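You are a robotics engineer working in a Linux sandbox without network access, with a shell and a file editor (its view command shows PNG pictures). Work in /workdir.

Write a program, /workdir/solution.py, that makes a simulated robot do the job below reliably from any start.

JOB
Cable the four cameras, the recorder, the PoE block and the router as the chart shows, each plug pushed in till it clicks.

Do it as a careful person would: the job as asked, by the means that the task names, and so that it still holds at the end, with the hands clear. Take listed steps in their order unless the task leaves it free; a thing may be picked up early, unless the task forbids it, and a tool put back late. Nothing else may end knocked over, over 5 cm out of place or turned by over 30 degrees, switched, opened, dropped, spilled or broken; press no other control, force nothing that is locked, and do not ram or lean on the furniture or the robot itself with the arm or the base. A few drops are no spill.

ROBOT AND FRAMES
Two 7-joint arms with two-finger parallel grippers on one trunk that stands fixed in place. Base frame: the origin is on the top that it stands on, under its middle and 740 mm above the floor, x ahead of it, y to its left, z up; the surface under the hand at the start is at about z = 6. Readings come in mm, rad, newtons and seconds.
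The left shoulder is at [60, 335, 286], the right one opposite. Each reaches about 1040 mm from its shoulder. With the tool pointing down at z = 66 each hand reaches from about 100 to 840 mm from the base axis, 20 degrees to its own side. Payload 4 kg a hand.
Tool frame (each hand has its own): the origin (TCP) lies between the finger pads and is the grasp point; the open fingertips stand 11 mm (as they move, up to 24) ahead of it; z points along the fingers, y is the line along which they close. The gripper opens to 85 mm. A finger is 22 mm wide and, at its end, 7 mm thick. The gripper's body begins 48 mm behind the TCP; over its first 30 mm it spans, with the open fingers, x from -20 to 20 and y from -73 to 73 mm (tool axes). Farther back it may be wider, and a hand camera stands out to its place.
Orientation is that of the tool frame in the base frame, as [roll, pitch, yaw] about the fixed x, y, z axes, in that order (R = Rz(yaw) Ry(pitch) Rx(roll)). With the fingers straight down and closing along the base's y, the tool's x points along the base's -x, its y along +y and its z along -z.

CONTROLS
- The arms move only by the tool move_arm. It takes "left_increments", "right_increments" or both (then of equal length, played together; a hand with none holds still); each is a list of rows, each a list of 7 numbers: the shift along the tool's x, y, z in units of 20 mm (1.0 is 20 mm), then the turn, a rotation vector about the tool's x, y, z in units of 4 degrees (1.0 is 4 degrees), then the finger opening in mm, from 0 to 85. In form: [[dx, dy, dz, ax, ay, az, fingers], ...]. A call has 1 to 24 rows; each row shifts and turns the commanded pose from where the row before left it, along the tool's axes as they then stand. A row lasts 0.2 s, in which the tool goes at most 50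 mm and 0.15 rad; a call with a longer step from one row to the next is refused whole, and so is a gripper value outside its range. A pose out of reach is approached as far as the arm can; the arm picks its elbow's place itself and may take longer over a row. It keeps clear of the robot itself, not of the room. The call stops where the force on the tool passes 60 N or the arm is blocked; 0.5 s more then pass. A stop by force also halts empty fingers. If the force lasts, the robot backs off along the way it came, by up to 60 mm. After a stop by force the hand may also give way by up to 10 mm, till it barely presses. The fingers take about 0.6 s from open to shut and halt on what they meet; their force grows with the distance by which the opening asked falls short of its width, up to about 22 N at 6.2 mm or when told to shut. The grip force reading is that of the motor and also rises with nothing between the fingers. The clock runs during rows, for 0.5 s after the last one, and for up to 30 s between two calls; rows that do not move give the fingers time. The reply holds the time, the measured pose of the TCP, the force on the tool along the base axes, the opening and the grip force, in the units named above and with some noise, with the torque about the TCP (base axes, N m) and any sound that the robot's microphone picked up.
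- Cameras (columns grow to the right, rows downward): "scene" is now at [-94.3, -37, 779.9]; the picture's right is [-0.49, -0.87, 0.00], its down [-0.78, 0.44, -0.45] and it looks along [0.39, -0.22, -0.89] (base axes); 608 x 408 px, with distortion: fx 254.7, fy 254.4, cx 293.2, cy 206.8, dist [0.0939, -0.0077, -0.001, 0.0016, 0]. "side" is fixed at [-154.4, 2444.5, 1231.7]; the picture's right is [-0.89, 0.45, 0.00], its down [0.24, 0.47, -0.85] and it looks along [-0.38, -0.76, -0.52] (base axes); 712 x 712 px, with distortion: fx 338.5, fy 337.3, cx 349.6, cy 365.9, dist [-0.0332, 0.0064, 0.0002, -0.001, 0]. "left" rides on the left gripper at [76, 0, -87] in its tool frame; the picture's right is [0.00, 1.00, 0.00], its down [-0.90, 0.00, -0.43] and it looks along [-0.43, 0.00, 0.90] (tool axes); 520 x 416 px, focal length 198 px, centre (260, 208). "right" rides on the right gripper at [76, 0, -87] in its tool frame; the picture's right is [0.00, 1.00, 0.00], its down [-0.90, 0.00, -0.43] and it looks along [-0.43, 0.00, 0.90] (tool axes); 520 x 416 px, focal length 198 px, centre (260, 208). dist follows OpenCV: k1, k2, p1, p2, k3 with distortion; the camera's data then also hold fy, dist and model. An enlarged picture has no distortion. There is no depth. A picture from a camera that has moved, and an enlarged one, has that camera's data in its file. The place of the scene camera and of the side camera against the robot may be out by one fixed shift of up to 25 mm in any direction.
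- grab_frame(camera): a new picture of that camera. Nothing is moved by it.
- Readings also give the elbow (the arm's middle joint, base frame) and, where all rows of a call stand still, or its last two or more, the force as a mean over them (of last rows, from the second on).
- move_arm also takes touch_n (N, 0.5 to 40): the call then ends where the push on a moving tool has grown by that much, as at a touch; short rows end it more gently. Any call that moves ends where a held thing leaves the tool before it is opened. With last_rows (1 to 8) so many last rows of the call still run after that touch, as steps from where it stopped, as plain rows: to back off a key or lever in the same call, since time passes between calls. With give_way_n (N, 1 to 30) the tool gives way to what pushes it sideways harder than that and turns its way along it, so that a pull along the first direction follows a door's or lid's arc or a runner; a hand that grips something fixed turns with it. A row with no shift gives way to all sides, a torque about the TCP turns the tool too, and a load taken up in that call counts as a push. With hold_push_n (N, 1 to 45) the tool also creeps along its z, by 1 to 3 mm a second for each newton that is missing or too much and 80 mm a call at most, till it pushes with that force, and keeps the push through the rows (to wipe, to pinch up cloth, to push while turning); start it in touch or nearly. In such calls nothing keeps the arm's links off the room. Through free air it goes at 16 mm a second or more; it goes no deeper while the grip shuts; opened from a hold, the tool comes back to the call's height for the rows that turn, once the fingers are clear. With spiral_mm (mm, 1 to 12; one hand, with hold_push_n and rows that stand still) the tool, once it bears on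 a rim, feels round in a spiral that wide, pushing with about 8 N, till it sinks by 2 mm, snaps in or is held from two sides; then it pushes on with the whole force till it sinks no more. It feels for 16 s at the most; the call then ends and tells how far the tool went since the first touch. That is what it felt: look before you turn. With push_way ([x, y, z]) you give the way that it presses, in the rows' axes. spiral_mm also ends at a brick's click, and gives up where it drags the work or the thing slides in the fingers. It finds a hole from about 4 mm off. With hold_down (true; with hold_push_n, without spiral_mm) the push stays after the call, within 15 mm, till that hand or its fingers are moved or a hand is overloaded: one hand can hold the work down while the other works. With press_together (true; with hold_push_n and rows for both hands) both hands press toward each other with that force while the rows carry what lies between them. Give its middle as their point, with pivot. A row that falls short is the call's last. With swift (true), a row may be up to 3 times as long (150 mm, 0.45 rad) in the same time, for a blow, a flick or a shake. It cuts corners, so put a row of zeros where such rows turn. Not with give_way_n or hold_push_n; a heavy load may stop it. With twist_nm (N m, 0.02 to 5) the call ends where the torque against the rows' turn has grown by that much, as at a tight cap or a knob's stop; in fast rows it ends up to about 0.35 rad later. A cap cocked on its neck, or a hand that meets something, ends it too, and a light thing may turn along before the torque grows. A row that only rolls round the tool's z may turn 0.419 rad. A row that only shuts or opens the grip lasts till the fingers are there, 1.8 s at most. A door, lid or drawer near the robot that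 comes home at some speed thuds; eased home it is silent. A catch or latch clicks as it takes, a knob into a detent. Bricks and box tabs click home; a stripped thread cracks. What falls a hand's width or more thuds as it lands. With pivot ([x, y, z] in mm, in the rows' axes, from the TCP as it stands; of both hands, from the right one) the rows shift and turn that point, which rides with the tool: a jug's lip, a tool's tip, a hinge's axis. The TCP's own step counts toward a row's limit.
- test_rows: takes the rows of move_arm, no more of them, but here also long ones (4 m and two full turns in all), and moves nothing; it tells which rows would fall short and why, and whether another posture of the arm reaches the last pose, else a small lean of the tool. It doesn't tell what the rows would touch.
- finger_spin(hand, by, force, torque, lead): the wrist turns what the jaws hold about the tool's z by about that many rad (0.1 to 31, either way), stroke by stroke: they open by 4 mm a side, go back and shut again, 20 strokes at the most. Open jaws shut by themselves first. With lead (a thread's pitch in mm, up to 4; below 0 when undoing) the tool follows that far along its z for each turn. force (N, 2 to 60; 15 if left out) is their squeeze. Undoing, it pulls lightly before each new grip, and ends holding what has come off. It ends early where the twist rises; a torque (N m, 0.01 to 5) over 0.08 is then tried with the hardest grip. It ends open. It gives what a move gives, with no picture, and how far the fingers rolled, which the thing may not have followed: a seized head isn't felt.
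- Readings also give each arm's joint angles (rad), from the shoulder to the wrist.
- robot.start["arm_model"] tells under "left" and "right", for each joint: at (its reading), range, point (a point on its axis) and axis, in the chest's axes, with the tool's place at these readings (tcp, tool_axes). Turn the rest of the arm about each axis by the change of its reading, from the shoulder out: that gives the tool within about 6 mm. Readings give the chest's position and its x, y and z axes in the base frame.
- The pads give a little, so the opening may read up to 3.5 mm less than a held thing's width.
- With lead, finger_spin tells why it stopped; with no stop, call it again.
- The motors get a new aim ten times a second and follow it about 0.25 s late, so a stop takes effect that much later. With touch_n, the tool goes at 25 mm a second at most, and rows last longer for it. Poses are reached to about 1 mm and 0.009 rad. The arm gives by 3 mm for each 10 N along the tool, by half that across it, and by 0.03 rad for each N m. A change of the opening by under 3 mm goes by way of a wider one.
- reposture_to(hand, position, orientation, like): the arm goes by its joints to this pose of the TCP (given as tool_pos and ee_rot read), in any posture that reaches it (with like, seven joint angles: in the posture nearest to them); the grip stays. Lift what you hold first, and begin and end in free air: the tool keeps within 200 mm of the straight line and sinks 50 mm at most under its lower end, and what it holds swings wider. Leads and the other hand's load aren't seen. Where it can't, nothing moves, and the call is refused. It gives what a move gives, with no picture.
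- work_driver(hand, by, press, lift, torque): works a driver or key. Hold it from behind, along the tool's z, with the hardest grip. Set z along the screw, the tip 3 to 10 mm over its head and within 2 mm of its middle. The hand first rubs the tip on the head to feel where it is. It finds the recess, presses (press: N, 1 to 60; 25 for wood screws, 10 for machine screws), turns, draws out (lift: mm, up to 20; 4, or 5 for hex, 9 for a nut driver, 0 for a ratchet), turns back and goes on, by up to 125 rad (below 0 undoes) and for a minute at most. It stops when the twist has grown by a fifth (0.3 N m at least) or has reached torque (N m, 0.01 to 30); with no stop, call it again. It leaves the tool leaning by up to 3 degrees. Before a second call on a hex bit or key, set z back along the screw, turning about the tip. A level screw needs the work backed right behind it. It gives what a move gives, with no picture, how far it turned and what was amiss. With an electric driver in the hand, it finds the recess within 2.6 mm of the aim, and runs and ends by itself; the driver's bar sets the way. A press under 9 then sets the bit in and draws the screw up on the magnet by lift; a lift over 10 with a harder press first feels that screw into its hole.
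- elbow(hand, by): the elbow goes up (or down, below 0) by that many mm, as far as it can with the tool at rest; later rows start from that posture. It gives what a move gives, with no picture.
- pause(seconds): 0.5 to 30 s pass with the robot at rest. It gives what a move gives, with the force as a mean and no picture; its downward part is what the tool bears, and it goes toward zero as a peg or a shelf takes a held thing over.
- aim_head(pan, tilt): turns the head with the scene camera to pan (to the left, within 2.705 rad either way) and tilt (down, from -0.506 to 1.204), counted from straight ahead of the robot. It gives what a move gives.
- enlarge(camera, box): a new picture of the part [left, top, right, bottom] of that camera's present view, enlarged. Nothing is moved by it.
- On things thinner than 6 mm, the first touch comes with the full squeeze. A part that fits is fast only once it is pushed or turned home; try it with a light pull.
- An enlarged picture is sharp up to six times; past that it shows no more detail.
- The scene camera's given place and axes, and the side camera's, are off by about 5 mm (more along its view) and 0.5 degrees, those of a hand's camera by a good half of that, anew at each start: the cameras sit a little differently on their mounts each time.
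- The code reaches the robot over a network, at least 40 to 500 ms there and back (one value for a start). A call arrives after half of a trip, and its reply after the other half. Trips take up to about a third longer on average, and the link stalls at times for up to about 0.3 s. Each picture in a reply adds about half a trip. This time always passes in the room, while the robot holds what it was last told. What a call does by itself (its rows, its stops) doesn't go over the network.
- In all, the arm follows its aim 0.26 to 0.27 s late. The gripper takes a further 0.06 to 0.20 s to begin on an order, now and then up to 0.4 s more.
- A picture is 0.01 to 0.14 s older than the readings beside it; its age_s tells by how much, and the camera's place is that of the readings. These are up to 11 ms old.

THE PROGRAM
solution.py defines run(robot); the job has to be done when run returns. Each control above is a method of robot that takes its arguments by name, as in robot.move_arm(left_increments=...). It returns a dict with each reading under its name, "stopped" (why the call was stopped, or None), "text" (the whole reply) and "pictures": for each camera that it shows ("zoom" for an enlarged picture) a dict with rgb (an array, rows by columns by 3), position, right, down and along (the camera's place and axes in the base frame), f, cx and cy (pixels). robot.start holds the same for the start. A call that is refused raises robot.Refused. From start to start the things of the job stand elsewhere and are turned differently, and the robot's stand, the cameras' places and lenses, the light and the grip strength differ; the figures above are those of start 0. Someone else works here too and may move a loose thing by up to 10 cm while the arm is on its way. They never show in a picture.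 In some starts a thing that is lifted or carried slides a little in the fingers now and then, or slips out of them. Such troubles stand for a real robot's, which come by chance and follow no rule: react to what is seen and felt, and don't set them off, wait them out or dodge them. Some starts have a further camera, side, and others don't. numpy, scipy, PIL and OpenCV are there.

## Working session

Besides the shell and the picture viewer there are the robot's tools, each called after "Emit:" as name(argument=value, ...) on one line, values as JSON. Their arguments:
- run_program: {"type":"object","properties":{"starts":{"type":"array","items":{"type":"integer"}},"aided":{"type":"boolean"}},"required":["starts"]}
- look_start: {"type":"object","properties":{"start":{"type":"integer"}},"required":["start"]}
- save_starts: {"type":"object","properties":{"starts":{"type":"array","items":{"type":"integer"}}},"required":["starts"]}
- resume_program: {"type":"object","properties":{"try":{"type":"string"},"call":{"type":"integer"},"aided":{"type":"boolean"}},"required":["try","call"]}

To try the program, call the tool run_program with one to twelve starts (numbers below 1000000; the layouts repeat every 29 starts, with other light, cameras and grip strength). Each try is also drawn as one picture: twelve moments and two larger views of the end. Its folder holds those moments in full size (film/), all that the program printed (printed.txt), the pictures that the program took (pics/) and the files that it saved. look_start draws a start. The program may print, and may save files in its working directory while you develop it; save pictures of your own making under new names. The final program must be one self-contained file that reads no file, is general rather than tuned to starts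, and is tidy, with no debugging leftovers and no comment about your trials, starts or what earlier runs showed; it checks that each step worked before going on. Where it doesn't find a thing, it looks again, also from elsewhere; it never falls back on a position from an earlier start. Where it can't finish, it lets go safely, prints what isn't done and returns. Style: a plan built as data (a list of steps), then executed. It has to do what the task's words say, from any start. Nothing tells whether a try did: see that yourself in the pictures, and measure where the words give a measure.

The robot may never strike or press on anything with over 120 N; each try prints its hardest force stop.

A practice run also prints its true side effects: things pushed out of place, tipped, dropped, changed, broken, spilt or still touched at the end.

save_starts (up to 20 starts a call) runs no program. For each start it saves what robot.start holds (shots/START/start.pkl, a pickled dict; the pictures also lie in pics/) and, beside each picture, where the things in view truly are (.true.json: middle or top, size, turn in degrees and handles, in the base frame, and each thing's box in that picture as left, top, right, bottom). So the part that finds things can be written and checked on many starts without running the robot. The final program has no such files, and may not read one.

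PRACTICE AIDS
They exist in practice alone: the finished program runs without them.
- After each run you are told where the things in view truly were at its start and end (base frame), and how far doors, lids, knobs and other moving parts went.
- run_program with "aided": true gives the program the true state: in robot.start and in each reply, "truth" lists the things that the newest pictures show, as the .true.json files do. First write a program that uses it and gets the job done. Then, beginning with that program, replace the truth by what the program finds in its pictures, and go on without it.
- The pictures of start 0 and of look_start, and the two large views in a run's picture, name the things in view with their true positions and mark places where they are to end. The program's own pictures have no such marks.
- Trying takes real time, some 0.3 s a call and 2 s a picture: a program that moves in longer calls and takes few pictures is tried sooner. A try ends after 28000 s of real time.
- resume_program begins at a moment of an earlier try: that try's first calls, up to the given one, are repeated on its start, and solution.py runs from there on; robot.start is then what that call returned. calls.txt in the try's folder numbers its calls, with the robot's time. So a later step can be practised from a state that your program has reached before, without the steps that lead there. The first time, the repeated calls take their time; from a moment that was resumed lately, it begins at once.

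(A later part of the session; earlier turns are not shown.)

```bash
cd /workdir && sed -n 1,500p src/g_job.py
```

```text
# ---------------------------------------------------------------- the robot at its bench

# The chart: each lead's colour and its two ports, the left one first.
CHART = {'white': ('camera A', 'recorder PoE 1'),
         'orange': ('camera C', 'recorder PoE 3'),
         'red': ('camera B', 'recorder PoE 2'),
         'black': ('recorder LAN', 'router 1'),
         'pink': ('PoE block 1', 'camera D'),
         'purple': ('router 2', 'PoE block uplink')}

SURVEY_X = -130                             # how far before the row the leads lie as a rule
TILES = [(SURVEY_X, y) for y in (-430, -160, 110)]   # three views along the row show the whole bench
PATIENCE = 2700                             # after so many seconds nothing more is tried
LOOSE = 17.5                                # an opening at which a held socket can swivel in the fingers
STANDBY = Pose.at((-150, -30, 75), dip=20)  # where a plug waits while its socket is being taken hold of


def socket_place(name, y):
    """Where a socket lies at that y along the row, as far forward as its cable reaches."""
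    return np.array([FEET - np.sqrt(CABLE ** 2 - (y - SOCKETS[name]) ** 2), y, SOCKET_AXIS])


def place_of(port):
    return socket_place(port, (87 + SOCKETS[port]) / 2) if port in SOCKETS else np.array(PORTS[port], float)


class Cell:
    """The robot, what it last reported, and which ports have their plugs."""

    def __init__(self, robot):
        self.robot, self.reply, self.row, self.clicks, self.seated = robot, robot.start, None, 0, set()
        LOG[:] = [self]  #dev
        self.left, self.right = Arm(self, 'left'), Arm(self, 'right')
        self.left.other, self.right.other = self.right, self.left
        self.sockets = {name: Socket(self, name) for name in SOCKETS}

    def call(self, control, **arguments):
        if self.reply['time'] > CAP: note('CAP'); raise SystemExit  #dev
        try:
            reply = getattr(self.robot, control)(**arguments)
        except self.robot.Refused as refusal:
            note('   refused', str(refusal)[:200])  #dev
            raise Trouble(f'the robot refused {control}') from refusal
        self.n = getattr(self, "n", 0) + 1  #dev
        if control != 'enlarge': pickle.dump((self.n, control, arguments, {k: v for k, v in reply.items() if k not in ('pictures', 'truth', 'text', 'arm_model')}), open('trace.pkl', 'ab'))  #dev
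        if control != 'enlarge':
            self.reply = reply
        if reply.get('heard') not in (None, 'snap'): note('   HEARD', reply.get('heard'))  #dev
        self.clicks += 'snap' in str(reply.get('heard'))
        return reply

    def is_late(self):
        return self.reply['time'] - self.robot.start['time'] > PATIENCE

    def port(self, name):
        return self.row * Pose(place_of(name))

    def arms_for(self, y):
        """Both arms, the one that suits that y better first."""
        return sorted((self.left, self.right), key=lambda arm: arm.side * (100 - y) + 100 * arm.parked)

    def learn(self):
        """Finds the row of devices, and learns how each hand's camera sits."""
        arms = self.left, self.right
        for heading in (0, 25, -25):
            if all(arm.row is None for arm in arms):
                self.row = find_row([arm.look(arm.pose([0, 0, 200]), 2000) for arm in arms])
            note('row', self.row)  #dev
            try:
                for arm in arms:
                    if arm.row is None:
                        arm.other.park()
                        arm.learn_camera()
                return
            except Trouble as trouble:
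                note('TROUBLE', trouble)  #dev
                for arm in arms:
                    arm.travel(arm.pose.at_height(350), hand_at((450, 200 * arm.side - 50, 350), heading))
        raise Trouble('the recorder was not found')

    def survey(self, spot):
        """Looks down on the bench about that spot before the row."""
        middle = self.row([*np.clip(spot, (-220, -480), (SURVEY_X, 200)), 0])
        arm = self.arms_for(middle[1])[0]
        arm.other.park()
        arm.travel(arm.pose.at_height(max(arm.pose.p[2], 150)), hand_at(middle + (45, 0, 290)), opening=85)
        view = arm.look(middle, 500)
        keep(view, 'survey')  #dev
        return Scene(view, self.row, middle[:2] - (190, 250), middle[:2] + (190, 250), 1.0)

    def free(self, arm):
        """Puts down what a hand holds, a plug well before the ports, and lifts the hand clear."""
        with suppress(Trouble):
            if arm.load is not None:
                ahead = self.row.inverse()(arm.pose(arm.load.p))[0] + 60
                if arm.reading('opening') < 17 and ahead > 1:
                    arm.nudge(arm.pose.moved(x=-ahead), force=6)
                put_down(arm, 5.5)
        with suppress(Trouble):
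            if arm.load is not None or arm.pose.p[2] < 70:
                arm.grip(min(85, max(arm.opening, arm.reading('opening') + 9)))
                arm.load = None
            if arm.pose.p[2] < 140:
                rise(arm)

    def attempt(self, action, *arguments):
        """Tells whether the action worked; if it didn't, the hands let go safely."""
        try:
            action(*arguments)
            return True
        except Trouble as trouble:
            note('TROUBLE', trouble)  #dev
        except Exception: import traceback; note('TROUBLE CRASH', traceback.format_exc()[-600:])  #dev
        self.free(self.right)
        self.free(self.left)
        for arm in (self.left, self.right, self.left):
            if gap_between(self.left.body(), self.right.body()) < 30:
                with suppress(Trouble):
                    arm.park()
        return False


# ---------------------------------------------------------------- the two kinds of port

def plug_in(cell, arm, colour, name):
    """Pushes the held plug into a device's port."""
    def sight():
        port = arm.row * Pose(PORTS[name])
        arm.move(tip_to(arm, Port(port), -10))
        seen, score = OPENING.fit([see_held(arm, colour, 0.25)], port, (0, 2.5, 2.5, 0, 0, 0), (1.0, 0.6))
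        note('opening', port.inverse() * seen, score)  #dev
        return Port((seen if score > 0.4 else port).moved(z=-0.9))   # a plug goes in along the opening's floor

    push_in(arm, sight, 4)
    cell.seated.add(name)
    let_go(arm)


class Socket:
    """A bullet camera's loose socket, which the left hand handles."""

    def __init__(self, cell, name):
        self.cell, self.name, self.holder = cell, name, cell.left
        self.caught = False    # whether a cable is known to hold it back
        self.on_side = False   # whether it was taken with its label to the right

    def find(self):
        """A view of the socket, its pose, and the other socket's if that shows."""
        arm, row, views, other = self.holder, self.cell.row, [], None
        for x, y, heading in ((95, 90, 0), (80, 150, -25), (80, 30, 25)):
            arm.travel(arm.pose.at_height(max(arm.pose.p[2], 190)), hand_at(row([x, y, 190]), heading), opening=85)
            views.append(arm.look(row([80, 90, 20]), 300))
            keep(views[-1], 'sockets')  #dev
            sockets = find_sockets(views[-1], row, 0.65 if heading else 0.35)   # from aside, a fallen socket shows its label too
            other = next((pose for name, pose in sockets.items() if name != self.name), other)
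            if self.name in sockets:
                return views[-1], sockets[self.name], other
        fallen = other and find_fallen_socket(views[0], row, other)
        if fallen is None:
            raise Trouble(f'the socket of {self.name} was not found')
        return views[0], fallen, other

    def place(self, y):
        return self.cell.row * Pose(socket_place(self.name, y))

    def route(self, socket, lean):
        """The hand's way to the socket, and with that to where it is held."""
        hand, place = socket * socket_hold(lean), self.place(87)
        return [hand.ahead(z=-140), hand.ahead(z=-50), hand, hand.moved(z=30), place.moved(z=30) * socket_hold(lean),
                place * socket_hold(lean), place * socket_hold(HOLDER_LEAN + 6)]

    def line_of(self, other):
        """Points along the other socket, and along its plug if it has that."""
        return other(grid((-45 if self.cell.seated & SOCKETS.keys() else 0, 45), (0, 1)))

    def has_room(self, poses, margin, other=None):
        """Whether the hand keeps that far from the devices in those poses, and its knuckles off the other socket."""
        balls = np.vstack([hand_balls(pose) for pose in poses])
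        if other and (cdist(balls[:-2, :3], self.line_of(other)[:-15]).min(1) - balls[:-2, 3]).min() < 10:
            return False
        return (room_at(self.cell.row.inverse()(balls[:, :3])) - balls[:, 3]).min() > margin

    def lean_for(self, socket):
        """A lean at which the hand has room to take the socket, or None."""
        to_row = self.cell.row.inverse()
        if room_at(to_row(socket([(x, y, 15) for x in (3, 25) for y in (-27, 27)]))).min() < 1:
            return None
        leans = (20, 28, 10, 38) if to_row(socket.p)[0] > 125 else (10, 0, 20, -20, 40)
        return next((lean for lean in leans if self.holder.can(self.route(socket, lean))), None)

    def fetch(self, view, socket, other):
        """Draws the socket by its round tail to the open bench; gives its place there, and the hand's lean."""
        arm, row = self.holder, self.cell.row
        tail = (find_body(view, row, socket(BODY), 0, 11) or socket.level()).ahead(TAIL).at_height(10.5)
        place = self.place(np.clip(row.inverse()(tail.p)[1], 68, 106)).ahead(8)
        for roll, lean in sorted(itertools.product((0, -10, 10, -20, 20), (0, 20, 35)), key=lambda hand: abs(hand[0]) + hand[1]):
            hold, rolled = tips_at((0, 0, -6), lean, 6), Pose.at((0, 0, 0), roll=roll)
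            start, goal = tail * rolled, place.ahead(TAIL, 0, 4) * rolled
            route = [pose * hold for pose in (start.moved(z=130), start.ahead(z=40), start, start.moved(z=6), goal.moved(z=6), goal)]
            if self.has_room([start * hold], 0, other) and arm.can([*route, *self.route(place, lean)[2:]]):
                break
        else:
            raise Trouble(f'the hand has no room at the cable of {self.name}')
        note('FETCH', row.inverse() * start, row.inverse() * goal, lean)  #dev
        arm.travel(*route[:2], then=[*route[2:], *self.route(place, lean)[2:]], opening=18)
        take(arm, start, Grip(hold, 6, 5, [Entry(0, 18), Entry(0, 12)]), spare=4)
        self.draw_to(start.moved(z=6), (7,))
        self.draw_to(goal.moved(z=6), (7,))
        put_down(arm, 12)
        return (arm.pose * arm.load).level().ahead(-TAIL).at_height(SOCKET_AXIS), lean

    def slide_onto(self, socket, lean):
        """Brings the fingers from the socket's tail to its body, with no chance for it to spring aside; gives its pose."""
        arm = self.holder
        arm.load = None
        for _ in range(3):
            arm.grip(29)
            arm.nudge(socket * socket_hold(lean), force=7, mm=5)
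            width = arm.grip(0, 5)
            socket = arm.pose * socket_hold(lean).inverse()
            view = arm.look(socket(LABEL), 110)
            keep(view, 'regrip')  #dev
            seen, score = SOCKET.fit([view], socket, (22, 2, 0, 0, 0, 6), (1.5, 0.7))
            note('REGRIP', self.cell.row.inverse() * socket, width, socket.inverse() * seen, score)  #dev
            self.on_side, behind = score < 0.4, socket.inverse()(seen.p)[0]
            if 18.5 < width < 23.5 and (self.on_side or abs(behind) < 4):
                arm.load = socket_hold(lean).inverse()
                return socket
            socket = socket.level().ahead(-10 if self.on_side else behind).at_height(SOCKET_AXIS)
        raise Trouble(f'the fingers did not get onto the socket of {self.name}')

    def grip(self, socket, other, lean, rolled):
        """A grip from above or, where the other socket lies close by, by sliding in between the two."""
        def crowding(x, opening):
            if other is None:
                return 0
            body = np.abs(socket.inverse()(other(grid((0, 30), (-10, 11)))) - (14 + x) * X)
            return ((body[:, 0] < 13) & (body[:, 1] < opening / 2 + 11)).sum() / 8

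        hold, wide = socket_hold(lean), 35 if rolled else 28
        entries = [Entry(crowding(0, wide), wide)]
        for x, opening in ((26, 22), (38, 14), (-27, 14)):
            way = [hold.moved(x), hold.moved(x / 2)]
            if self.has_room([socket * way[0].moved(z=z) for z in (0, 32)], 3 if rolled else -3):
                entries.append(Entry(2 + (x < 0) + crowding(x, opening), opening, way))
        return Grip(hold, 21, 3, sorted(entries, key=lambda entry: entry.cost)[:3])

    def approach(self, view, socket, lean):
        """Brings the hand over the socket; gives its pose after a closer look."""
        arm, route = self.holder, self.route(socket.level(), lean)
        arm.travel(route[0], then=route[1:], opening=34)
        if not arm.nudge(route[1], force=5):
            raise Trouble(f'the way to the socket of {self.name} is blocked')
        views = [view, arm.look(socket(LABEL), 90)]
        keep(views[1], 'socket')  #dev
        if socket.angles[2] > 80:
            return socket
        socket, score = fit_socket(views, socket, (6, 4, 8, 25, 15, 12), 320)
        note('socket near', self.cell.row.inverse() * socket, score, 'lean', lean)  #dev
        if score < 0.4:
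            raise Trouble(f'the socket of {self.name} is no longer where it was seen')
        return socket

    def as_gripped(self, socket, roll, lean):
        """The level side's pose once the fingers have squared the socket up; the hand follows its roll where there is room."""
        def resting(tilt):
            return 10 * np.abs(turn(X, tilt * (abs(roll) > 12))[2]).sum()

        middle = socket(BODY) - resting(roll) * Z
        middle[2] *= middle[2] > 2
        tilts = np.arange(min(abs(roll) - 6, 28), 5, -4) * np.sign(roll) if abs(roll) > 12 else []
        *rolled, level = (Pose.at(middle + resting(tilt) * Z, socket.heading, 0, tilt).ahead(*-BODY) for tilt in (*tilts, 0))
        for pose in rolled:
            way = [pose * socket_hold(lean).moved(z=z) for z in (32, 16, 0)]
            if self.has_room(way, 8) and self.holder.can_now(way):
                return pose
        return level

    def come_down_on(self, socket, other, lean):
        """Grips the socket as it lies; gives the pose of its upper side."""
        arm, self.on_side = self.holder, socket.angles[2] > 47
        roll = socket.angles[2] - 90 * self.on_side
        rolled, socket = self.on_side or abs(roll) > 12, self.as_gripped(socket, roll, lean)
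        note('gripped as', rolled, self.on_side, self.cell.row.inverse() * socket)  #dev
        take(arm, socket, self.grip(socket, other, lean, rolled), shut=0 if rolled or self.caught else LOOSE, spare=4.5 * rolled)
        arm.load = Pose(arm.load.p * (1, 0, 1), socket_hold(lean).R.T)
        return socket

    def take(self):
        """Takes the socket just off the bench; gives the other socket's pose if that shows."""
        view, socket, other = self.find()
        lean = self.lean_for(socket.level())
        if lean is None:
            socket = self.slide_onto(*self.fetch(view, socket, other))
        else:
            socket = self.come_down_on(self.approach(view, socket, lean), other, lean)
        carry(self.holder, [socket.moved(z=32)])
        if self.caught:
            self.pull_free()
        return other

    def draw_to(self, goal, forces):
        """Draws the held socket to the goal, giving its cable slack where that catches; tells whether it got there."""
        for force in forces:
            if self.holder.nudge(goal * self.holder.load.inverse(), force=force):
                return True
            self.holder.nudge(self.holder.pose.moved(x=20), force=10)
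        return False

    def check_caught(self):
        """A socket that lies right behind the other one has that one's cable in its opening."""
        self.holder.other.park()
        _, socket, other = self.find()
        self.caught = other is not None and np.linalg.norm(other(45 * X) - socket.p) < 25

    def pull_free(self):
        """Works the held socket off a cable that is caught in its opening."""
        y = 87 + 0.65 * (SOCKETS[self.name] - 87)
        self.draw_to(self.cell.row * Pose.at((82, y, 88), dip=20), (17, 17, 17))
        keep(self.holder.look(self.holder.pose.p, 200), 'raised')  #dev
        self.caught = not self.draw_to(self.place(y).at_height(35), (17, 17, 17, 20, 20, 24, 24, 28))
        note('PULLED', not self.caught)  #dev
        keep(self.holder.look(self.holder.pose.p, 200), 'parted')  #dev

    def set_down(self, scene, colour, other):
        """Lays the held socket flat on the bench, clear of the other one and of the leads."""
        def crowding(y):
            place = self.place(y)
            cost = scene.covered(place, (-45, 30), (-17, 18), but=colour) / 10 + abs(y - place_of(self.name)[1]) / 10
            if other is not None:
                cost += 2 * max(0, 34 - cdist(place(grid((-20, 30), (0, 1))), self.line_of(other)).min())
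            return cost + max(0, abs(y - 87) - 18) / 3

        arm, choices, flat = self.holder, list(range(57, 118, 6)), SOCKET_AXIS + 3
        while choices:
            y = min(choices, key=crowding)
            choices = [later for later in choices if abs(later - y) > 15]
            if not self.draw_to(self.place(y).moved(z=30), (7, 7, 7)):
                self.caught = True
                raise Trouble(f'the cable of {self.name} is caught')
            height = put_down(arm, SOCKET_AXIS)
            note('landed', self.cell.row.inverse() * arm.pose * arm.load, arm.reading('contact_force'))  #dev
            if height < flat:
                arm.nudge(arm.aim.moved(y=np.clip(y, 69, 105) - y), force=6, mm=5)
                arm.move(arm.aim.moved(x=5 * (arm.reading('contact_force')[0] > 2.2)), mm=5)
                return
            flat = max(flat, height + 1 if height < SOCKET_AXIS + 8 else 0)   # it may be tilted in the fingers
            arm.nudge(arm.aim.moved(z=25), force=8)
        raise Trouble(f'the socket of {self.name} found no flat place')

    def hold(self, scene, colour, other):
        """Holds the socket on the bench, facing forward, with the hand leaning out of the plug's way."""
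        arm = self.holder
        self.set_down(scene, colour, other)
        if arm.reading('opening') > 23.5:
            raise Trouble(f'the socket of {self.name} was gripped by its edges')
        if arm.opening != LOOSE:
            arm.move(arm.aim.moved(x=4), mm=5)
            arm.grip(LOOSE)
        shallow = (arm.pose * arm.load).p[2] - SOCKET_AXIS
        if shallow > 3:
            self.flatten(arm.pose.p[2] - shallow + 1)
            arm.move(arm.aim.at_height(arm.pose.p[2]))
        socket = arm.aim * arm.load
        self.lean_over(socket)
        self.flatten((socket.at_height(SOCKET_AXIS) * socket_hold(HOLDER_LEAN)).p[2] - 3.7)
        note('pressed', socket.inverse() * arm.pose * socket_hold(HOLDER_LEAN).inverse(), arm.reading('contact_force'))  #dev
        arm.load = arm.pose.inverse() * socket.at_height(SOCKET_AXIS)
        arm.grip(0)
        self.see()

    def lean_over(self, socket):
        """Swivels the hand about the socket, which lies loosely in its fingers."""
        for raised in (0, 1, 2):
            leans = np.linspace(lean_of(self.holder.aim.inverse() * socket), HOLDER_LEAN, 7)[1:]
            if self.holder.nudge(*(socket.moved(z=raised) * socket_hold(lean) for lean in leans), force=12, mm=12):
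                return
        raise Trouble(f'the hand could not lean over the socket of {self.name}')

    def flatten(self, height):
        """Presses the socket flat on the bench; the hand sinks to that height meanwhile."""
        for _ in range(11):
            self.holder.move(self.holder.aim.moved(z=-1.5), mm=1, rest=3)
            note('   press', self.holder.pose.p[2], self.holder.reading('contact_force'))  #dev
            force = self.holder.reading('contact_force')[2]
            if force > (8 if self.holder.pose.p[2] < height else 19):
                break
        self.holder.move(self.holder.aim.moved(z=max(1.5, (force - 5) / 3)), mm=1, rest=3)

    def see(self):
        """Measures how the socket lies in the holder's fingers; gives the view."""
        holder = self.holder
        expected = (holder.pose * holder.load).level().at_height(SOCKET_AXIS)
        view = holder.look(expected([-5, 0, 5]), 85)
        keep(view, 'holder', load=(holder.load.p, holder.load.R))  #dev
        socket, score = SOCKET.fit([view], expected, (9, 2, 0, 0, 0, 4), (1.5, 0.7))
        socket, share = SOCKET.refine([view], socket, socket, (3, 3, 0.01, 0.01, 0.01, 2))
        front = (socket.inverse() * holder.pose)([11, 0, fingertips(21)])[0]
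        note('socket held', expected.inverse() * socket, score, share, 'front', front)  #dev
        if score < 0.4 or front < -2.5 or not 18.5 < holder.reading('opening') < 23.5:
            raise Trouble(f'the socket of {self.name} does not sit well in the fingers')
        holder.load = holder.pose.inverse() * socket
        return view

    def sight(self, arm, colour):
        """The socket's port by the plug hand's readings: the holder sees how far it is, the plug hand how high."""
        holder = self.holder
        arm.move(tip_to(arm, Port(holder.pose * holder.load), -9))
        behind, above = see_held(arm, colour, 0.25), self.see()
        plug, latch = arm.pose * arm.load, with_latch(Pattern(), 1.0)
        seen, score = latch.fit([above], plug, (6, 4, 0, 0, 0, 0), (1.2, 0.6))
        seen, share = latch.refine([above], seen, seen, (3, 3, 0.01, 0.01, 0.01, 0.5))
        note('plug from holder', plug.inverse() * seen, score, share)  #dev
        port = (holder.pose * holder.load).moved(*(plug(TIP * X) - seen(TIP * X)) * (score > 0.3))
        seen, score = NOTCH.fit([behind], port.moved(z=2), (0, 2, 5, 0, 0, 0), (0.8, 0.5))
        note('notch', port.inverse() * seen, score)  #dev
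        return Port(seen if score > 0.58 else port.moved(z=0.5), holder)

    def meet_on_bench(self, arm, colour, scene, other):
        """Joins an upright socket and the plug that the arm holds."""
        self.hold(scene, colour, other)
        socket = self.holder.pose * self.holder.load
        carry(arm, [socket.ahead(-TIP - 45, 0, 30), socket.ahead(-TIP - 10)])
        push_in(arm, lambda: self.sight(arm, colour), 2)

    def meet_in_air(self, arm, colour):
        """Joins a socket that is held on its side, and the plug; the two hands share the quarter turn between them."""
        def ways(socket):
            return [socket.level() * ON_SIDE, socket], [socket.level().ahead(-TIP - 70), socket.ahead(-TIP - 20), socket.ahead(-TIP)]

        def cost(socket):
            routes = {hand: [hand.aim, *(pose * hand.load.inverse() for pose in way)] for hand, way in zip((self.holder, arm), ways(socket))}
            return sum(Course(hand, stations_of(route), MAST_BALLS, hand.joints).cost(hand.joints) for hand, route in routes.items())

        self.holder.load = self.holder.load * ON_SIDE
        places = [self.cell.row * Pose.at((33, y, z), roll=roll) for y, z in ((80, 58), (70, 70), (90, 80)) for roll in (30, 42, 55)]
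        note('ALOFT', [round(cost(place)) for place in places])  #dev
        for_socket, for_plug = ways(min(places, key=cost))
        carry(self.holder, for_socket, then=[])
        carry(arm, for_plug[:-1], then=for_plug[-1:])
        push_in(arm, lambda: self.feel(arm, colour), 3)

    def feel(self, arm, colour):
        """The port of a socket whose label a finger hides: a touch on its face tells how far it is."""
        port = Port(self.holder.pose * self.holder.load, self.holder)
        arm.move(tip_to(arm, port, -12, 0, -4))
        if arm.nudge(tip_to(arm, port, 14, 0, -4), force=3, mm=1.5):
            raise Trouble(f'the socket of {self.name} is not where it should be held')
        note('FELT', tip_in(arm, port))  #dev
        face = port.pose.ahead(tip_in(arm, port)[0])
        for reach in (5, 2):
            arm.move(tip_to(arm, Port(face), -9))
            face, score = NOTCH.fit([see_held(arm, colour, 0.25)], face, (0, reach, reach, 0, 0, 0), (0.8, 0.5))
            note('notch', port.pose.inverse() * face, score)  #dev
        if score < 0.5:
            raise Trouble(f'the opening of {self.name} does not show')
        self.holder.load = self.holder.pose.inverse() * face
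        return Port(face, self.holder)

    def join(self, arm, colour, scene):
        """Pushes the plug that the arm holds into the socket, and lays the two where the other socket has room."""
        for tries_left in (4, 3, 2, 1, 0):
            try:
                other = self.take()
                if self.on_side:
                    self.meet_in_air(arm, colour)
                else:
                    self.meet_on_bench(arm, colour, scene, other)
                break
            except Trouble as trouble:
                note('TROUBLE', trouble)  #dev
                if not tries_left or arm.load is None or self.cell.is_late():
                    raise
            plug = arm.aim * arm.load
            if plug.p[0] > self.cell.row.p[0] - 110:
                carry(arm, [plug.ahead(-25), plug.ahead(-50).at_height(max(plug.p[2], 45)), self.cell.row * STANDBY])
            self.cell.free(self.holder)
            see_held(arm, colour)
        self.cell.seated.add(self.name)
        let_go(self.holder)
        rise(self.holder)
        if self.on_side:
            self.holder.park()
            put_down(arm, SOCKET_AXIS)
        for name in SOCKETS.keys() - self.cell.seated:
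            self.make_way(arm, self.cell.sockets[name])
        self.holder.park()
        let_go(arm)

    def make_way(self, arm, other):
        """Takes the socket aside by its plug, so that the other one has room in the middle."""
        y, aside = self.cell.row.inverse()(arm.pose(arm.load.p))[1], 52
        with suppress(Trouble):
            other_x, other_y, _ = self.cell.row.inverse()(other.find()[1](BODY))
            if other_y < y if other_x < 90 else y > 90:
                aside = 125
        arm.nudge(arm.aim.moved(z=12), arm.aim.moved(x=4, y=aside - y, z=12), force=7)
        put_down(arm, SOCKET_AXIS)
```

```bash
cd /workdir && sed -n 501,980p src/g_job.py
```

```text
# ---------------------------------------------------------------- a lead on its way

HANG = 320   # a lead that is held this high by one plug hangs clear of the bench
PORT_LEANS, RELAY_LEANS = (0, -10, 12), (0, -12, 15, -25, 28, -38)
PLUG_LINE = np.outer([-30, -18, -5, 8], X)

Trip = namedtuple('Trip', 'arm lean lookout way')
Pick = namedtuple('Pick', 'cost plug port kind trip')   # with no trip to its port, the plug is only laid elsewhere


def side_of(colour, port):
    """On which side of the plug for that port the other one lies: 1 for its left."""
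    return -1 if port == CHART[colour][0] else 1


def rest_of(colour, port):
    """Where, in the row's frame, the other plug comes to rest while only that port has its plug."""
    side = side_of(colour, port)
    return Pose.at(place_of(port) + (-52, 123 * side, 0), 20 * side).at_height(5)


def loop_of(colour):
    """Roughly where a lead lies once both its plugs are in."""
    left, right = (place_of(port)[1] for port in CHART[colour])
    around = np.linspace(0, np.pi, 60)
    depth = np.sqrt(180 ** 2 - (0.6 * (left - right)) ** 2)
    return np.column_stack([-depth * np.sqrt(np.abs(np.sin(around))), right + (left - right) * np.cos(around / 2) ** 2])


def within(point, colours):
    """Whether a point in the row's frame lies within the loop of one of those leads."""
    return any(cv2.pointPolygonTest(loop_of(colour).astype(np.float32), point[:2].tolist(), False) > 0 for colour in colours)


def laid(goal, aside):
    """A plug's way down to the goal from that far aside, on which its hanging lead falls into a U on that side."""
    return [goal.level().ahead(40, aside).at_height(250), goal]


def landing(goal, aside):
    """The points that the other plug passes over meanwhile."""
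    side = np.sign(aside)
    first, last = (-43, aside + 72 * side, 0), (-22, side * max(113, abs(aside) + 79), 0)
    return goal.level()(np.linspace(first, last, 4)[:, None] + PLUG_LINE @ turn(Z, 20 * side).T).reshape(-1, 3)


def toppled(goal, side):
    """The way down for a lead that is held by its cable: that hangs on its edge, and is led over to lie on that side."""
    return [goal.ahead(y=120 * side).at_height(230), goal.ahead(y=57 * side).at_height(110), goal]


def swung(start, goal, swing):
    """A plug's way low over the bench, turning by swing, and down to the goal."""
    return [Pose.at(start.p + (goal.p - start.p) * u, start.heading + swing * u, goal.angles[1] * u).at_height(70)
            for u in np.linspace(0, 1, 2 + int(abs(swing) / 60))] + [goal]


def lookouts(plug, lean):
    """The hand's poses for a look down on a plug, the better one first."""
    return [hand_at(plug.level()([55, 0, 0]), plug.heading, min(lean, 0)).at_height(128), poised(plug, lean).at_height(128)]


def poised(plug, lean):
    """The hand's pose before it comes down on a plug, from which it sees that from behind."""
    return (plug.level() * plug_hold(lean)).moved(z=45)


def come_over(arm, route):
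    """Brings a hand down to the beginning of a route."""
    arm.other.park()
    arm.travel(arm.pose.at_height(max(arm.pose.p[2], 110)), route[0].at_height(110), route[0], then=route[1:])


class Lead:
    def __init__(self, cell, colour):
        self.cell, self.colour, self.ports = cell, colour, CHART[colour]
        self.home = np.array([SURVEY_X, np.mean([place_of(port)[1] for port in self.ports])])
        self.last_seen = self.home   # the middle of the view that shows its loose plugs best
        self.tried = []

    @property
    def open_ports(self):
        return [port for port in self.ports if port not in self.cell.seated]

    @property
    def anchor(self):
        """The port that one end is in already, if any."""
        return next((self.cell.port(port) for port in self.ports if port in self.cell.seated), None)

    def other_port(self, port):
        return self.ports[port == self.ports[0]]

    def is_due(self, port):
        """A loose socket gets its plug last, for it couldn't hold the lead in place."""
        return port not in SOCKETS or self.anchor is not None

    # ------------------------------------------------------------ finding it

    def is_anchored_at(self, point):
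        ports = [self.cell.port(port) for port in self.ports if port in self.cell.seated - SOCKETS.keys()]
        return any((np.abs(port.inverse()(point)[:2]) < (45, 9)).all() for port in ports)

    def loose_plugs(self, scene):
        """(score, pose) for the plugs that still lack their ports."""
        return [(score, plug) for score, plug in scene.plugs(self.colour)
                if score > 0.5 or not self.is_anchored_at(plug(BOOT * X))][:len(self.open_ports)]

    def note_place(self, points):
        self.last_seen = np.minimum(self.cell.row.inverse()(points).mean(0)[:2] - (50, 0), (SURVEY_X, FAR))

    def look_for(self):
        """The scene about the lead's ports, the scene that shows the lead best, and its loose plugs in that."""
        def is_near(a, b, mm):
            return np.linalg.norm((a - b) * (1.5, 1)) < mm

        tiles = sorted(np.array(TILES), key=lambda spot: abs(spot[1] - self.last_seen[1]))
        spots, visited, sights = [self.home, self.last_seen, *tiles], [], []
        while spots and len(sights) < 6:
            spot = spots.pop(0)
            if any(is_near(spot, other, 90) for other in visited):
                continue
            scene = self.cell.survey(spot)
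            plugs, points = self.loose_plugs(scene), scene.plan.points[scene.lead(self.colour)]
            note('plugs', self.colour, [(round(float(score), 2), self.cell.row.inverse() * plug) for score, plug in plugs])  #dev
            plain = [plug.p for score, plug in plugs if score > PLAIN]
            visited.append(spot)
            shown = len(points) > 600 or any(score > 0.53 for score, _ in plugs)
            sights.append(((shown, len(plain), len(points)), scene, plugs))
            if shown:
                self.note_place(plain or points + 50 * X)
                if plain and is_near(self.last_seen, spot, 160 if len(plain) == len(self.open_ports) else 90):
                    break
                spots = [self.last_seen, *([] if plain else spots)]
        return sights[0][1], *max(sights, key=lambda sight: sight[0])[1:]

    def port_for(self, scene, plug, others):
        """The port for a plug, by the leg of the lead's U that it ends, and whether that is plain to see."""
        if self.anchor is not None:
            return self.open_ports[0], True
        offset = (plug.inverse()(others[0].p)[1] - others[0].inverse()(plug.p)[1]) / 4 if others else scene.offset(self.colour, plug)
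        return self.ports[int(offset > 0)], abs(offset) > 15

    # ------------------------------------------------------------ choosing what to do

    def swing(self, plug, port):
        """How far the plug is to turn on its way, so that the lead ends without a loop."""
        heading = wrapped(plug.heading - self.cell.row.heading)
        if self.anchor is None:
            return -heading
        bent = 90 if plug.p[1] > self.anchor.p[1] else 270
        return (0 if port == self.ports[0] else 360) - (bent + wrapped(heading - bent))

    def trip(self, plug, way, arms, leans):
        """How the plug can be picked up and taken along the way, or None."""
        hands = sorted(itertools.product(arms, leans), key=lambda hand: 20 * arms.index(hand[0]) + abs(hand[1]))
        for rank, (arm, lean) in itertools.product((0, 1), hands):
            lookout = lookouts(plug, lean)[rank]
            if arm.can([lookout, poised(plug, lean), *(pose * plug_hold(lean) for pose in (lying(plug), *way))]):
                return Trip(arm, lean, lookout, way)
        return None

    def lifted(self, plug, way_down):
        """A plug's way when its whole lead goes along; that is first drawn forward from under any lead that is in its ports."""
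        spot, way = self.cell.row.inverse()(plug.p), []
        spans = [[place_of(port)[1] for port in ports] for ports in CHART.values() if self.cell.seated & set(ports)]
        if -230 < spot[0] < -30 and any(right - 30 < spot[1] < left + 30 for left, right in spans):
            plug = plug.level().moved(x=-25 - spot[0]).at_height(100)
            way = [plug]
        turned = Pose(plug.p, way_down[0].R).moved(x=min(0, way_down[0].p[0] - plug.p[0]))
        return [*way, *(pose.level().at_height(HANG) for pose in (plug, turned, way_down[0])), *way_down]

    def best_landing(self, home, port):
        """How much room the other plug has when the lead is laid before that port, and from how far aside to lay it."""
        room, goal = home.room(but=self.colour), self.cell.port(port).ahead(-TIP - 20)
        return max((min(28, home.plan.value(room, landing(goal, aside)).min()) - abs(abs(aside) - 45) / 10, aside)
                   for aside in side_of(self.colour, port) * np.array([15, 30, 45, 60]))

    def trip_to(self, plug, port, aside):
        """How the plug can be taken from the bench to a stop before its port, and then into that; or None."""
        inside = self.cell.port(port).ahead(SEATED - TIP)
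        stop = self.cell.row * STANDBY if port in SOCKETS else inside.ahead(-SEATED - 10)
        if self.anchor is None:
            way = [*self.lifted(plug, laid(stop.ahead(-10).at_height(45), aside)), stop, inside]
        else:
            way = [*swung(plug, stop, self.swing(plug, port)), inside]
        if port in SOCKETS:
            return self.trip(plug, way, [self.cell.right], [JOIN_LEAN])
        return self.trip(plug, way, self.cell.arms_for((plug.p[1] + inside.p[1]) / 2), PORT_LEANS)

    def is_trapped(self, plug):
        """Whether a plug lies within the loop of a lead that is in its ports."""
        return within(self.cell.row.inverse()(plug.p), [colour for colour, ports in CHART.items() if self.cell.seated >= set(ports)])

    def picks(self, home, scene, plugs):
        """The ways to get hold of the lead, each with a cost."""
        trapped = any(self.is_trapped(plug) for _, plug in plugs)
        most_room = max(self.best_landing(home, port)[0] for port in self.open_ports if self.is_due(port))
        for score, plug in plugs:
            port, sure = self.port_for(scene, plug, [other for plain, other in plugs if other is not plug and plain > PLAIN])
            room, aside = self.best_landing(home, port)
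            trip = self.trip_to(plug, port, aside) if sure and self.is_due(port) else None
            cost = 3 * (score < PLAIN) + min(9, boot_grip(scene, plug, self.colour, trip.lean if trip else 0).entries[0].cost)
            if trip is None:
                cost += 6
            elif self.anchor is None:
                cost += abs(trip.lean) / 20 + min(4, (most_room - room) / 5) + 4 * (trapped and not self.is_trapped(plug))
            yield Pick(cost, plug, port, 'boot', trip)
            yield Pick(11 + 3 * (score < PLAIN), plug, port, 'cable', None)
            yield Pick(15, plug, port, 'tow', None)
        for end in scene.cable_ends(self.colour):
            if self.anchor is None or np.linalg.norm(end.p - self.anchor.p) > 50:
                yield Pick(16, end, self.port_for(scene, end, [])[0], 'end', None)

    def choose(self, picks):
        """The cheapest pick, shunning what was tried in vain."""
        def cost(pick):
            return pick.cost + 4 * sum(np.linalg.norm(pick.plug.p - old.plug.p) < 15 and pick.kind == old.kind for old in self.tried)

        pick = min(picks, key=cost, default=None)
        if pick is None:
            raise Trouble(f'the {self.colour} lead was not found')
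        note('pick', cost(pick), pick.port, self.cell.row.inverse() * pick.plug, pick.kind, pick.trip and (pick.trip.arm.name, pick.trip.lean))  #dev
        self.tried.append(pick)
        return pick

    # ------------------------------------------------------------ doing it

    def look_down(self, plug, trip):
        """The scene close around a plug."""
        arm = trip.arm
        arm.other.park()
        arm.travel(arm.pose.at_height(max(arm.pose.p[2], 150)), trip.lookout.at_height(150), trip.lookout, opening=28,
                   then=[poised(plug, trip.lean), *(pose * plug_hold(trip.lean) for pose in (lying(plug), *trip.way))])
        middle = plug([-20, 0, 0])
        view = arm.look(middle, 210)
        keep(view, 'above_' + self.colour, guess=(plug.p, plug.R))  #dev
        return Scene(view, self.cell.row, middle[:2] - 85, middle[:2] + 85, 0.5)

    def inspect(self, scene, plug, trip):
        """Looks at a plug from behind as well; gives its pose, and whether its latch is up."""
        near = [pose for _, pose in scene.plugs(self.colour) if np.linalg.norm(pose.p - plug.p) < 25
                and abs(wrapped(pose.heading - plug.heading)) < 30]
        if not near:
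            raise Trouble(f'the {self.colour} plug is no longer where it was seen')
        trip.arm.move(poised(near[0], trip.lean), rest=1)
        views = [scene.view, trip.arm.look(near[0].p, 90)]
        keep(views[1], 'behind_' + self.colour, guess=(near[0].p, near[0].R))  #dev
        pattern = plug_pattern(self.colour, 1.2)
        plug, score = pattern.fit(views, near[0].moved(z=3), (5, 4, 6, 15, 15, 8), (1.5, 0.7))
        plug, share = pattern.refine(views, plug, plug, (5, 5, 5, 10, 10, 10))
        latch = with_latch(Pattern(), 1.2).scores(views, plug, np.zeros((1, 6)), 0.7)[0]
        note('inspect', self.colour, self.cell.row.inverse() * plug, score, share, latch)  #dev
        return (plug, True) if latch > 0.27 else (near[0], False)

    def advance(self):
        """Takes a loose plug into its port, or else lays it so that this can be done."""
        note('ADVANCE', self.colour, self.open_ports, 'call', getattr(self.cell, 'n', 0))  #dev
        home, wide, plugs = self.look_for()
        _, plug, port, kind, direct = self.choose(self.picks(home, wide, plugs))
        trip = direct or self.trip(plug, [], self.cell.arms_for(plug.p[1]), RELAY_LEANS)
        if trip is None or kind == 'tow':
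            return self.tow(wide, plug, port)
        scene, upside_down = self.look_down(plug, trip), kind == 'end'
        if kind == 'boot':
            plug, latch_up = self.inspect(scene, plug, trip)
            if not latch_up:
                kind, upside_down = 'cable', not scene.is_crossed(plug, self.colour, 0)
        if kind == 'boot' and direct:
            self.connect(trip, scene, plug, port, home)
        else:
            port = self.other_port(port) if upside_down and self.anchor is None else port
            grip_on = boot_grip if kind == 'boot' else cable_grip
            self.relay(wide, scene, plug, port, (grip_on(scene, plug, self.colour, lean) for lean in RELAY_LEANS))

    def connect(self, trip, scene, plug, port, home):
        """Picks a plug up and pushes it into its port."""
        arm = trip.arm
        pick_up(arm, scene, plug, self.colour, boot_grip(scene, plug, self.colour, trip.lean))
        see_held(arm, self.colour)
        if port in SOCKETS and lean_of(arm.load) < JOIN_LEAN - 6:
            raise Trouble(f'the {self.colour} plug has turned in the fingers')
        carry(arm, trip.way[:-1], then=trip.way[-1:])
        self.last_seen = self.home
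        if port in SOCKETS:
            self.cell.sockets[port].join(arm, self.colour, home)
        else:
            plug_in(self.cell, arm, self.colour, port)
        note('SEATED', self.colour, port)  #dev

    def relay(self, wide, scene, plug, port, grips):
        """Lays a plug at a clear place, as the one for that port."""
        start = lying(plug)
        hands = ((arm, grip) for grip in grips if grip for arm in self.cell.arms_for(start.p[1]))
        hands = list(itertools.islice(((arm, grip) for arm, grip in hands if arm.can([start * grip.hold])), 4))
        for spot, (arm, grip) in itertools.product(self.clear_spots(wide, plug, port), hands):
            over = spot.moved(z=20)
            if self.anchor is not None:
                way = swung(start, over, wrapped(spot.heading - start.heading))
            else:
                side = side_of(self.colour, port)
                way = self.lifted(start, laid(over, 35 * side) if grip.width > 10 else toppled(over, side))
            route = [pose * grip.hold for pose in (start.moved(z=45), start, *way, spot)]
            if arm.can(route):
                break
        else:
            return self.tow(wide, plug, port)
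        note('RELAY', arm.name, grip.width, lean_of(grip.hold.inverse()), 'to', self.cell.row.inverse() * spot, port)  #dev
        come_over(arm, route)
        pick_up(arm, scene, plug, self.colour, grip)
        self.note_place([spot.p])
        carry(arm, way, then=[spot])
        put_down(arm, 5.5)
        let_go(arm)

    def tow(self, scene, plug, port):
        """Draws the lead by its cable, so that a plug which cannot be got at comes out onto the open bench."""
        def awkwardness(place):
            return abs(np.linalg.norm(place.p - plug.p) - 70) / 25 + scene.covered(place, (-14, 15), (-22, 23), but=self.colour) / 10

        def is_near_plug(place):
            return 45 < np.linalg.norm(place.p - plug.p) < (np.linalg.norm(place.p - self.anchor.p) if self.anchor else FAR)

        places = sorted(filter(is_near_plug, scene.cable_places(self.colour)), key=awkwardness)
        goal = self.cell.row * rest_of(self.colour, self.other_port(port)) if self.anchor else self.cell.port(port).ahead(-70)
        way = (goal.ahead(-45).p - plug.p) * (1, 0.4, 0)
        way *= np.clip(np.linalg.norm(way), 50, 120) / np.linalg.norm(way)
        for arm, lean, place, heading in itertools.product(self.cell.arms_for(plug.p[1]), (0, -28, 28, -42, 42), places, (0, 180)):
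            start, grip = Pose.at(place.p, place.heading + heading), Grip(tips_at((0, 0, LOW - 5), lean, 5), 5, 4, [Entry(0, 24)])
            drawn = [start.moved(z=15), start.moved(*way).moved(z=15)]
            route = [pose * grip.hold for pose in (start.moved(z=45), start, *drawn)]
            arm.other.park()
            if arm.can(route):
                break
        else:
            raise Trouble(f'no hand reaches the {self.colour} lead')
        note('TOW', arm.name, lean, self.cell.row.inverse() * start, way)  #dev
        come_over(arm, route)
        take(arm, start, grip)
        self.note_place([plug.p + way])
        carry(arm, drawn)
        put_down(arm, 5.5)
        let_go(arm)

    def clear_spots(self, scene, plug, port):
        """Poses at which the plug would lie free, the best for its way to the port first."""
        room, goal = scene.room(but=self.colour), self.cell.port(port).ahead(-75)
        if self.anchor is not None:
            rest = self.cell.row * rest_of(self.colour, self.other_port(port))
            spots = [rest.ahead(x, y) for x in (0, -30, -60) for y in (0, -20, 20)]
            return sorted(spots, key=lambda spot: -min(28, scene.plan.value(room, spot(PLUG_LINE)).min()))
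        points = scene.plan.points[::12, ::12].reshape(-1, 3)
        points = points[np.abs(self.cell.row.inverse()(points)[:, 0] + 105) < 60]
        lines = np.vstack([PLUG_LINE, PLUG_LINE + (-22, 114 * side_of(self.colour, port), 0)])
        spots, chosen = [], []
        for part in (1, 0.7, 0.4):
            facing = Pose.at((0, 0, 0), plug.heading + np.clip(self.swing(plug, port) * part, -130, 130))
            clear = scene.plan.value(room, points[:, None] + facing(lines)).min(1)
            worth = np.minimum(clear, 28) - np.linalg.norm(points - goal.p, axis=1) / 12 + 4 * part
            spots += [(value, facing.moved(*point)) for value, point in zip(worth, points)]
        for _, spot in sorted(spots, key=lambda entry: -entry[0]):
            if len(chosen) == 24:
                break
            is_new = all(np.linalg.norm(spot.p - other.p) + abs(wrapped(spot.heading - other.heading)) > 45 for other in chosen)
            if is_new and not self.is_trapped(spot):
                chosen.append(spot)
        return chosen


# ---------------------------------------------------------------- the plan

Step = namedtuple('Step', 'action arguments')

# Pairs of leads of which the first is better plugged in before the second, and how much that counts.
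RATHER_FIRST = {('orange', 'red'): 100, ('orange', 'white'): 4, ('white', 'red'): 6, ('black', 'pink'): 3}

# A loose lead in the row's frame: its left and right boot (None if hidden), its points, and how much of others lies on it.
Lie = namedtuple('Lie', 'boots points under')


def hindrance(lies, colour, earlier):
    """How hard a lead is to deal with when the earlier ones are plugged in and the rest still lie loose."""
    def crowding(point, things, reach):
        return 1 if point is None else np.clip((reach - cdist([point], np.vstack([[(FAR, FAR)], *things])).min()) / 16, 0, 1)

    later = set(CHART) - earlier - {colour}
    cost = sum(RATHER_FIRST.get((colour, other), 0) for other in earlier)
    if colour not in lies:
        return cost + len(later)
    loops, loose = [loop_of(other) for other in earlier], [lies[other].points for other in later if other in lies]
    boots = [max(9 * crowding(boot, loops, 35), 5 * crowding(boot, loose, 26)) for boot in lies[colour].boots]
    cost += sum(max(within(boot, [other]), crowding(boot, [loop_of(other)], 22))
                for boot in lies[colour].boots if boot is not None for other in earlier) ** 2
    rests = [rest_of(colour, port)(-10 * X)[:2] for port in CHART[colour]]
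    rests = [6 * crowding(rest, loops, 34) + 3 * crowding(rest, loose, 26) for rest in rests]
    cost += min(sum(lies[colour].under[other] for other in later) / 8, 5)
    if CHART[colour][0] not in SOCKETS:
        return cost + min(np.add(boots, rests))
    before_sockets = any(((points[:, 0] > -55) & (np.abs(points[:, 1] - 86) < 35)).any() for points in loose)
    return cost + min(boots[0] + 4, boots[1]) + rests[1] + 4 * before_sockets


class Job:
    def __init__(self, robot):
        self.cell = Cell(robot)
        self.leads = {colour: Lead(self.cell, colour) for colour in CHART}

    def see_leads(self):
        """How each lead lies, from the view that shows it best."""
        lies, ranks, to_row = {}, {}, self.cell.row.inverse()
        for spot in TILES:
            scene = self.cell.survey(spot)
            for colour, lead in self.leads.items():
                plugs = [plug for score, plug in scene.plugs(colour)[:2] if score > PLAIN]
                boots = {lead.port_for(scene, plug, [other for other in plugs if other is not plug])[0]: to_row(plug(BOOT * X))[:2]
                         for plug in plugs}
                rank = len(boots), -sum(abs(y - spot[1]) for _, y in boots.values())
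                if rank > ranks.get(colour, (0, 0)):
                    ranks[colour] = rank
                    lead.note_place([plug.p for plug in plugs])
                    lies[colour] = Lie([boots.get(port) for port in lead.ports],
                                       to_row(scene.plan.points[scene.lead(colour)])[::7, :2], scene.lying_on(colour))
        return lies

    def make_plan(self):
        """The steps: the leads in the order that hinders least, a look over the work, and what is left."""
        lies = self.see_leads()
        self.cell.attempt(self.cell.sockets['camera C'].check_caught)
        costs = {(colour, earlier): hindrance(lies, colour, earlier) for colour in CHART for count in range(len(CHART))
                 for earlier in map(frozenset, itertools.combinations(set(CHART) - {colour}, count))}
        order = min(itertools.permutations(CHART),
                    key=lambda order: sum(costs[colour, frozenset(order[:i])] for i, colour in enumerate(order)))
        note('PLAN', [(colour, round(float(costs[colour, frozenset(order[:i])]), 1)) for i, colour in enumerate(order)])  #dev
        connecting = [Step(self.connect, (first,)) for i, colour in enumerate(order) for first in order[:i + 1]
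                      if first == colour or (first, colour) in RATHER_FIRST]
        checking = [Step(self.cell.attempt, (self.check, spot)) for spot in TILES]
        return [*connecting * 3, *checking, *connecting * 3]

    def connect(self, colour):
        """Works on a lead till it is in, or has failed twice."""
        lead, failures = self.leads[colour], 0
        for _ in range(5):
            if lead.open_ports and failures < 2 and not self.cell.is_late():
                failures += not self.cell.attempt(lead.advance)

    def check(self, spot):
        """Takes back each port about that spot which is empty while a plug of its lead lies loose."""
        scene = self.cell.survey(spot)
        for colour, ports in CHART.items():
            empty = {port for port in ports if port in PORTS and scene.is_empty(self.cell.port(port), colour)}
            if empty & self.cell.seated: note('EMPTY', colour, empty)  #dev
            if empty & self.cell.seated and any(score > 0.5 for score, _ in scene.plugs(colour)):
                self.cell.seated -= empty


CAP = 1850  #dev
def run(robot):
    job = Job(robot)
    try:
        job.cell.learn()
        for step in job.make_plan():
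            step.action(*step.arguments)
    except Trouble as trouble:
        print(trouble)
    for arm in (job.cell.left, job.cell.right):
        job.cell.free(arm)
        with suppress(Trouble):
            arm.park()
    missing = [f'{colour} to {port}' for colour, lead in job.leads.items() for port in lead.open_ports]
    note('END', missing)  #dev
    print('not done: ' + ', '.join(missing) if missing else 'all plugs are in')
```

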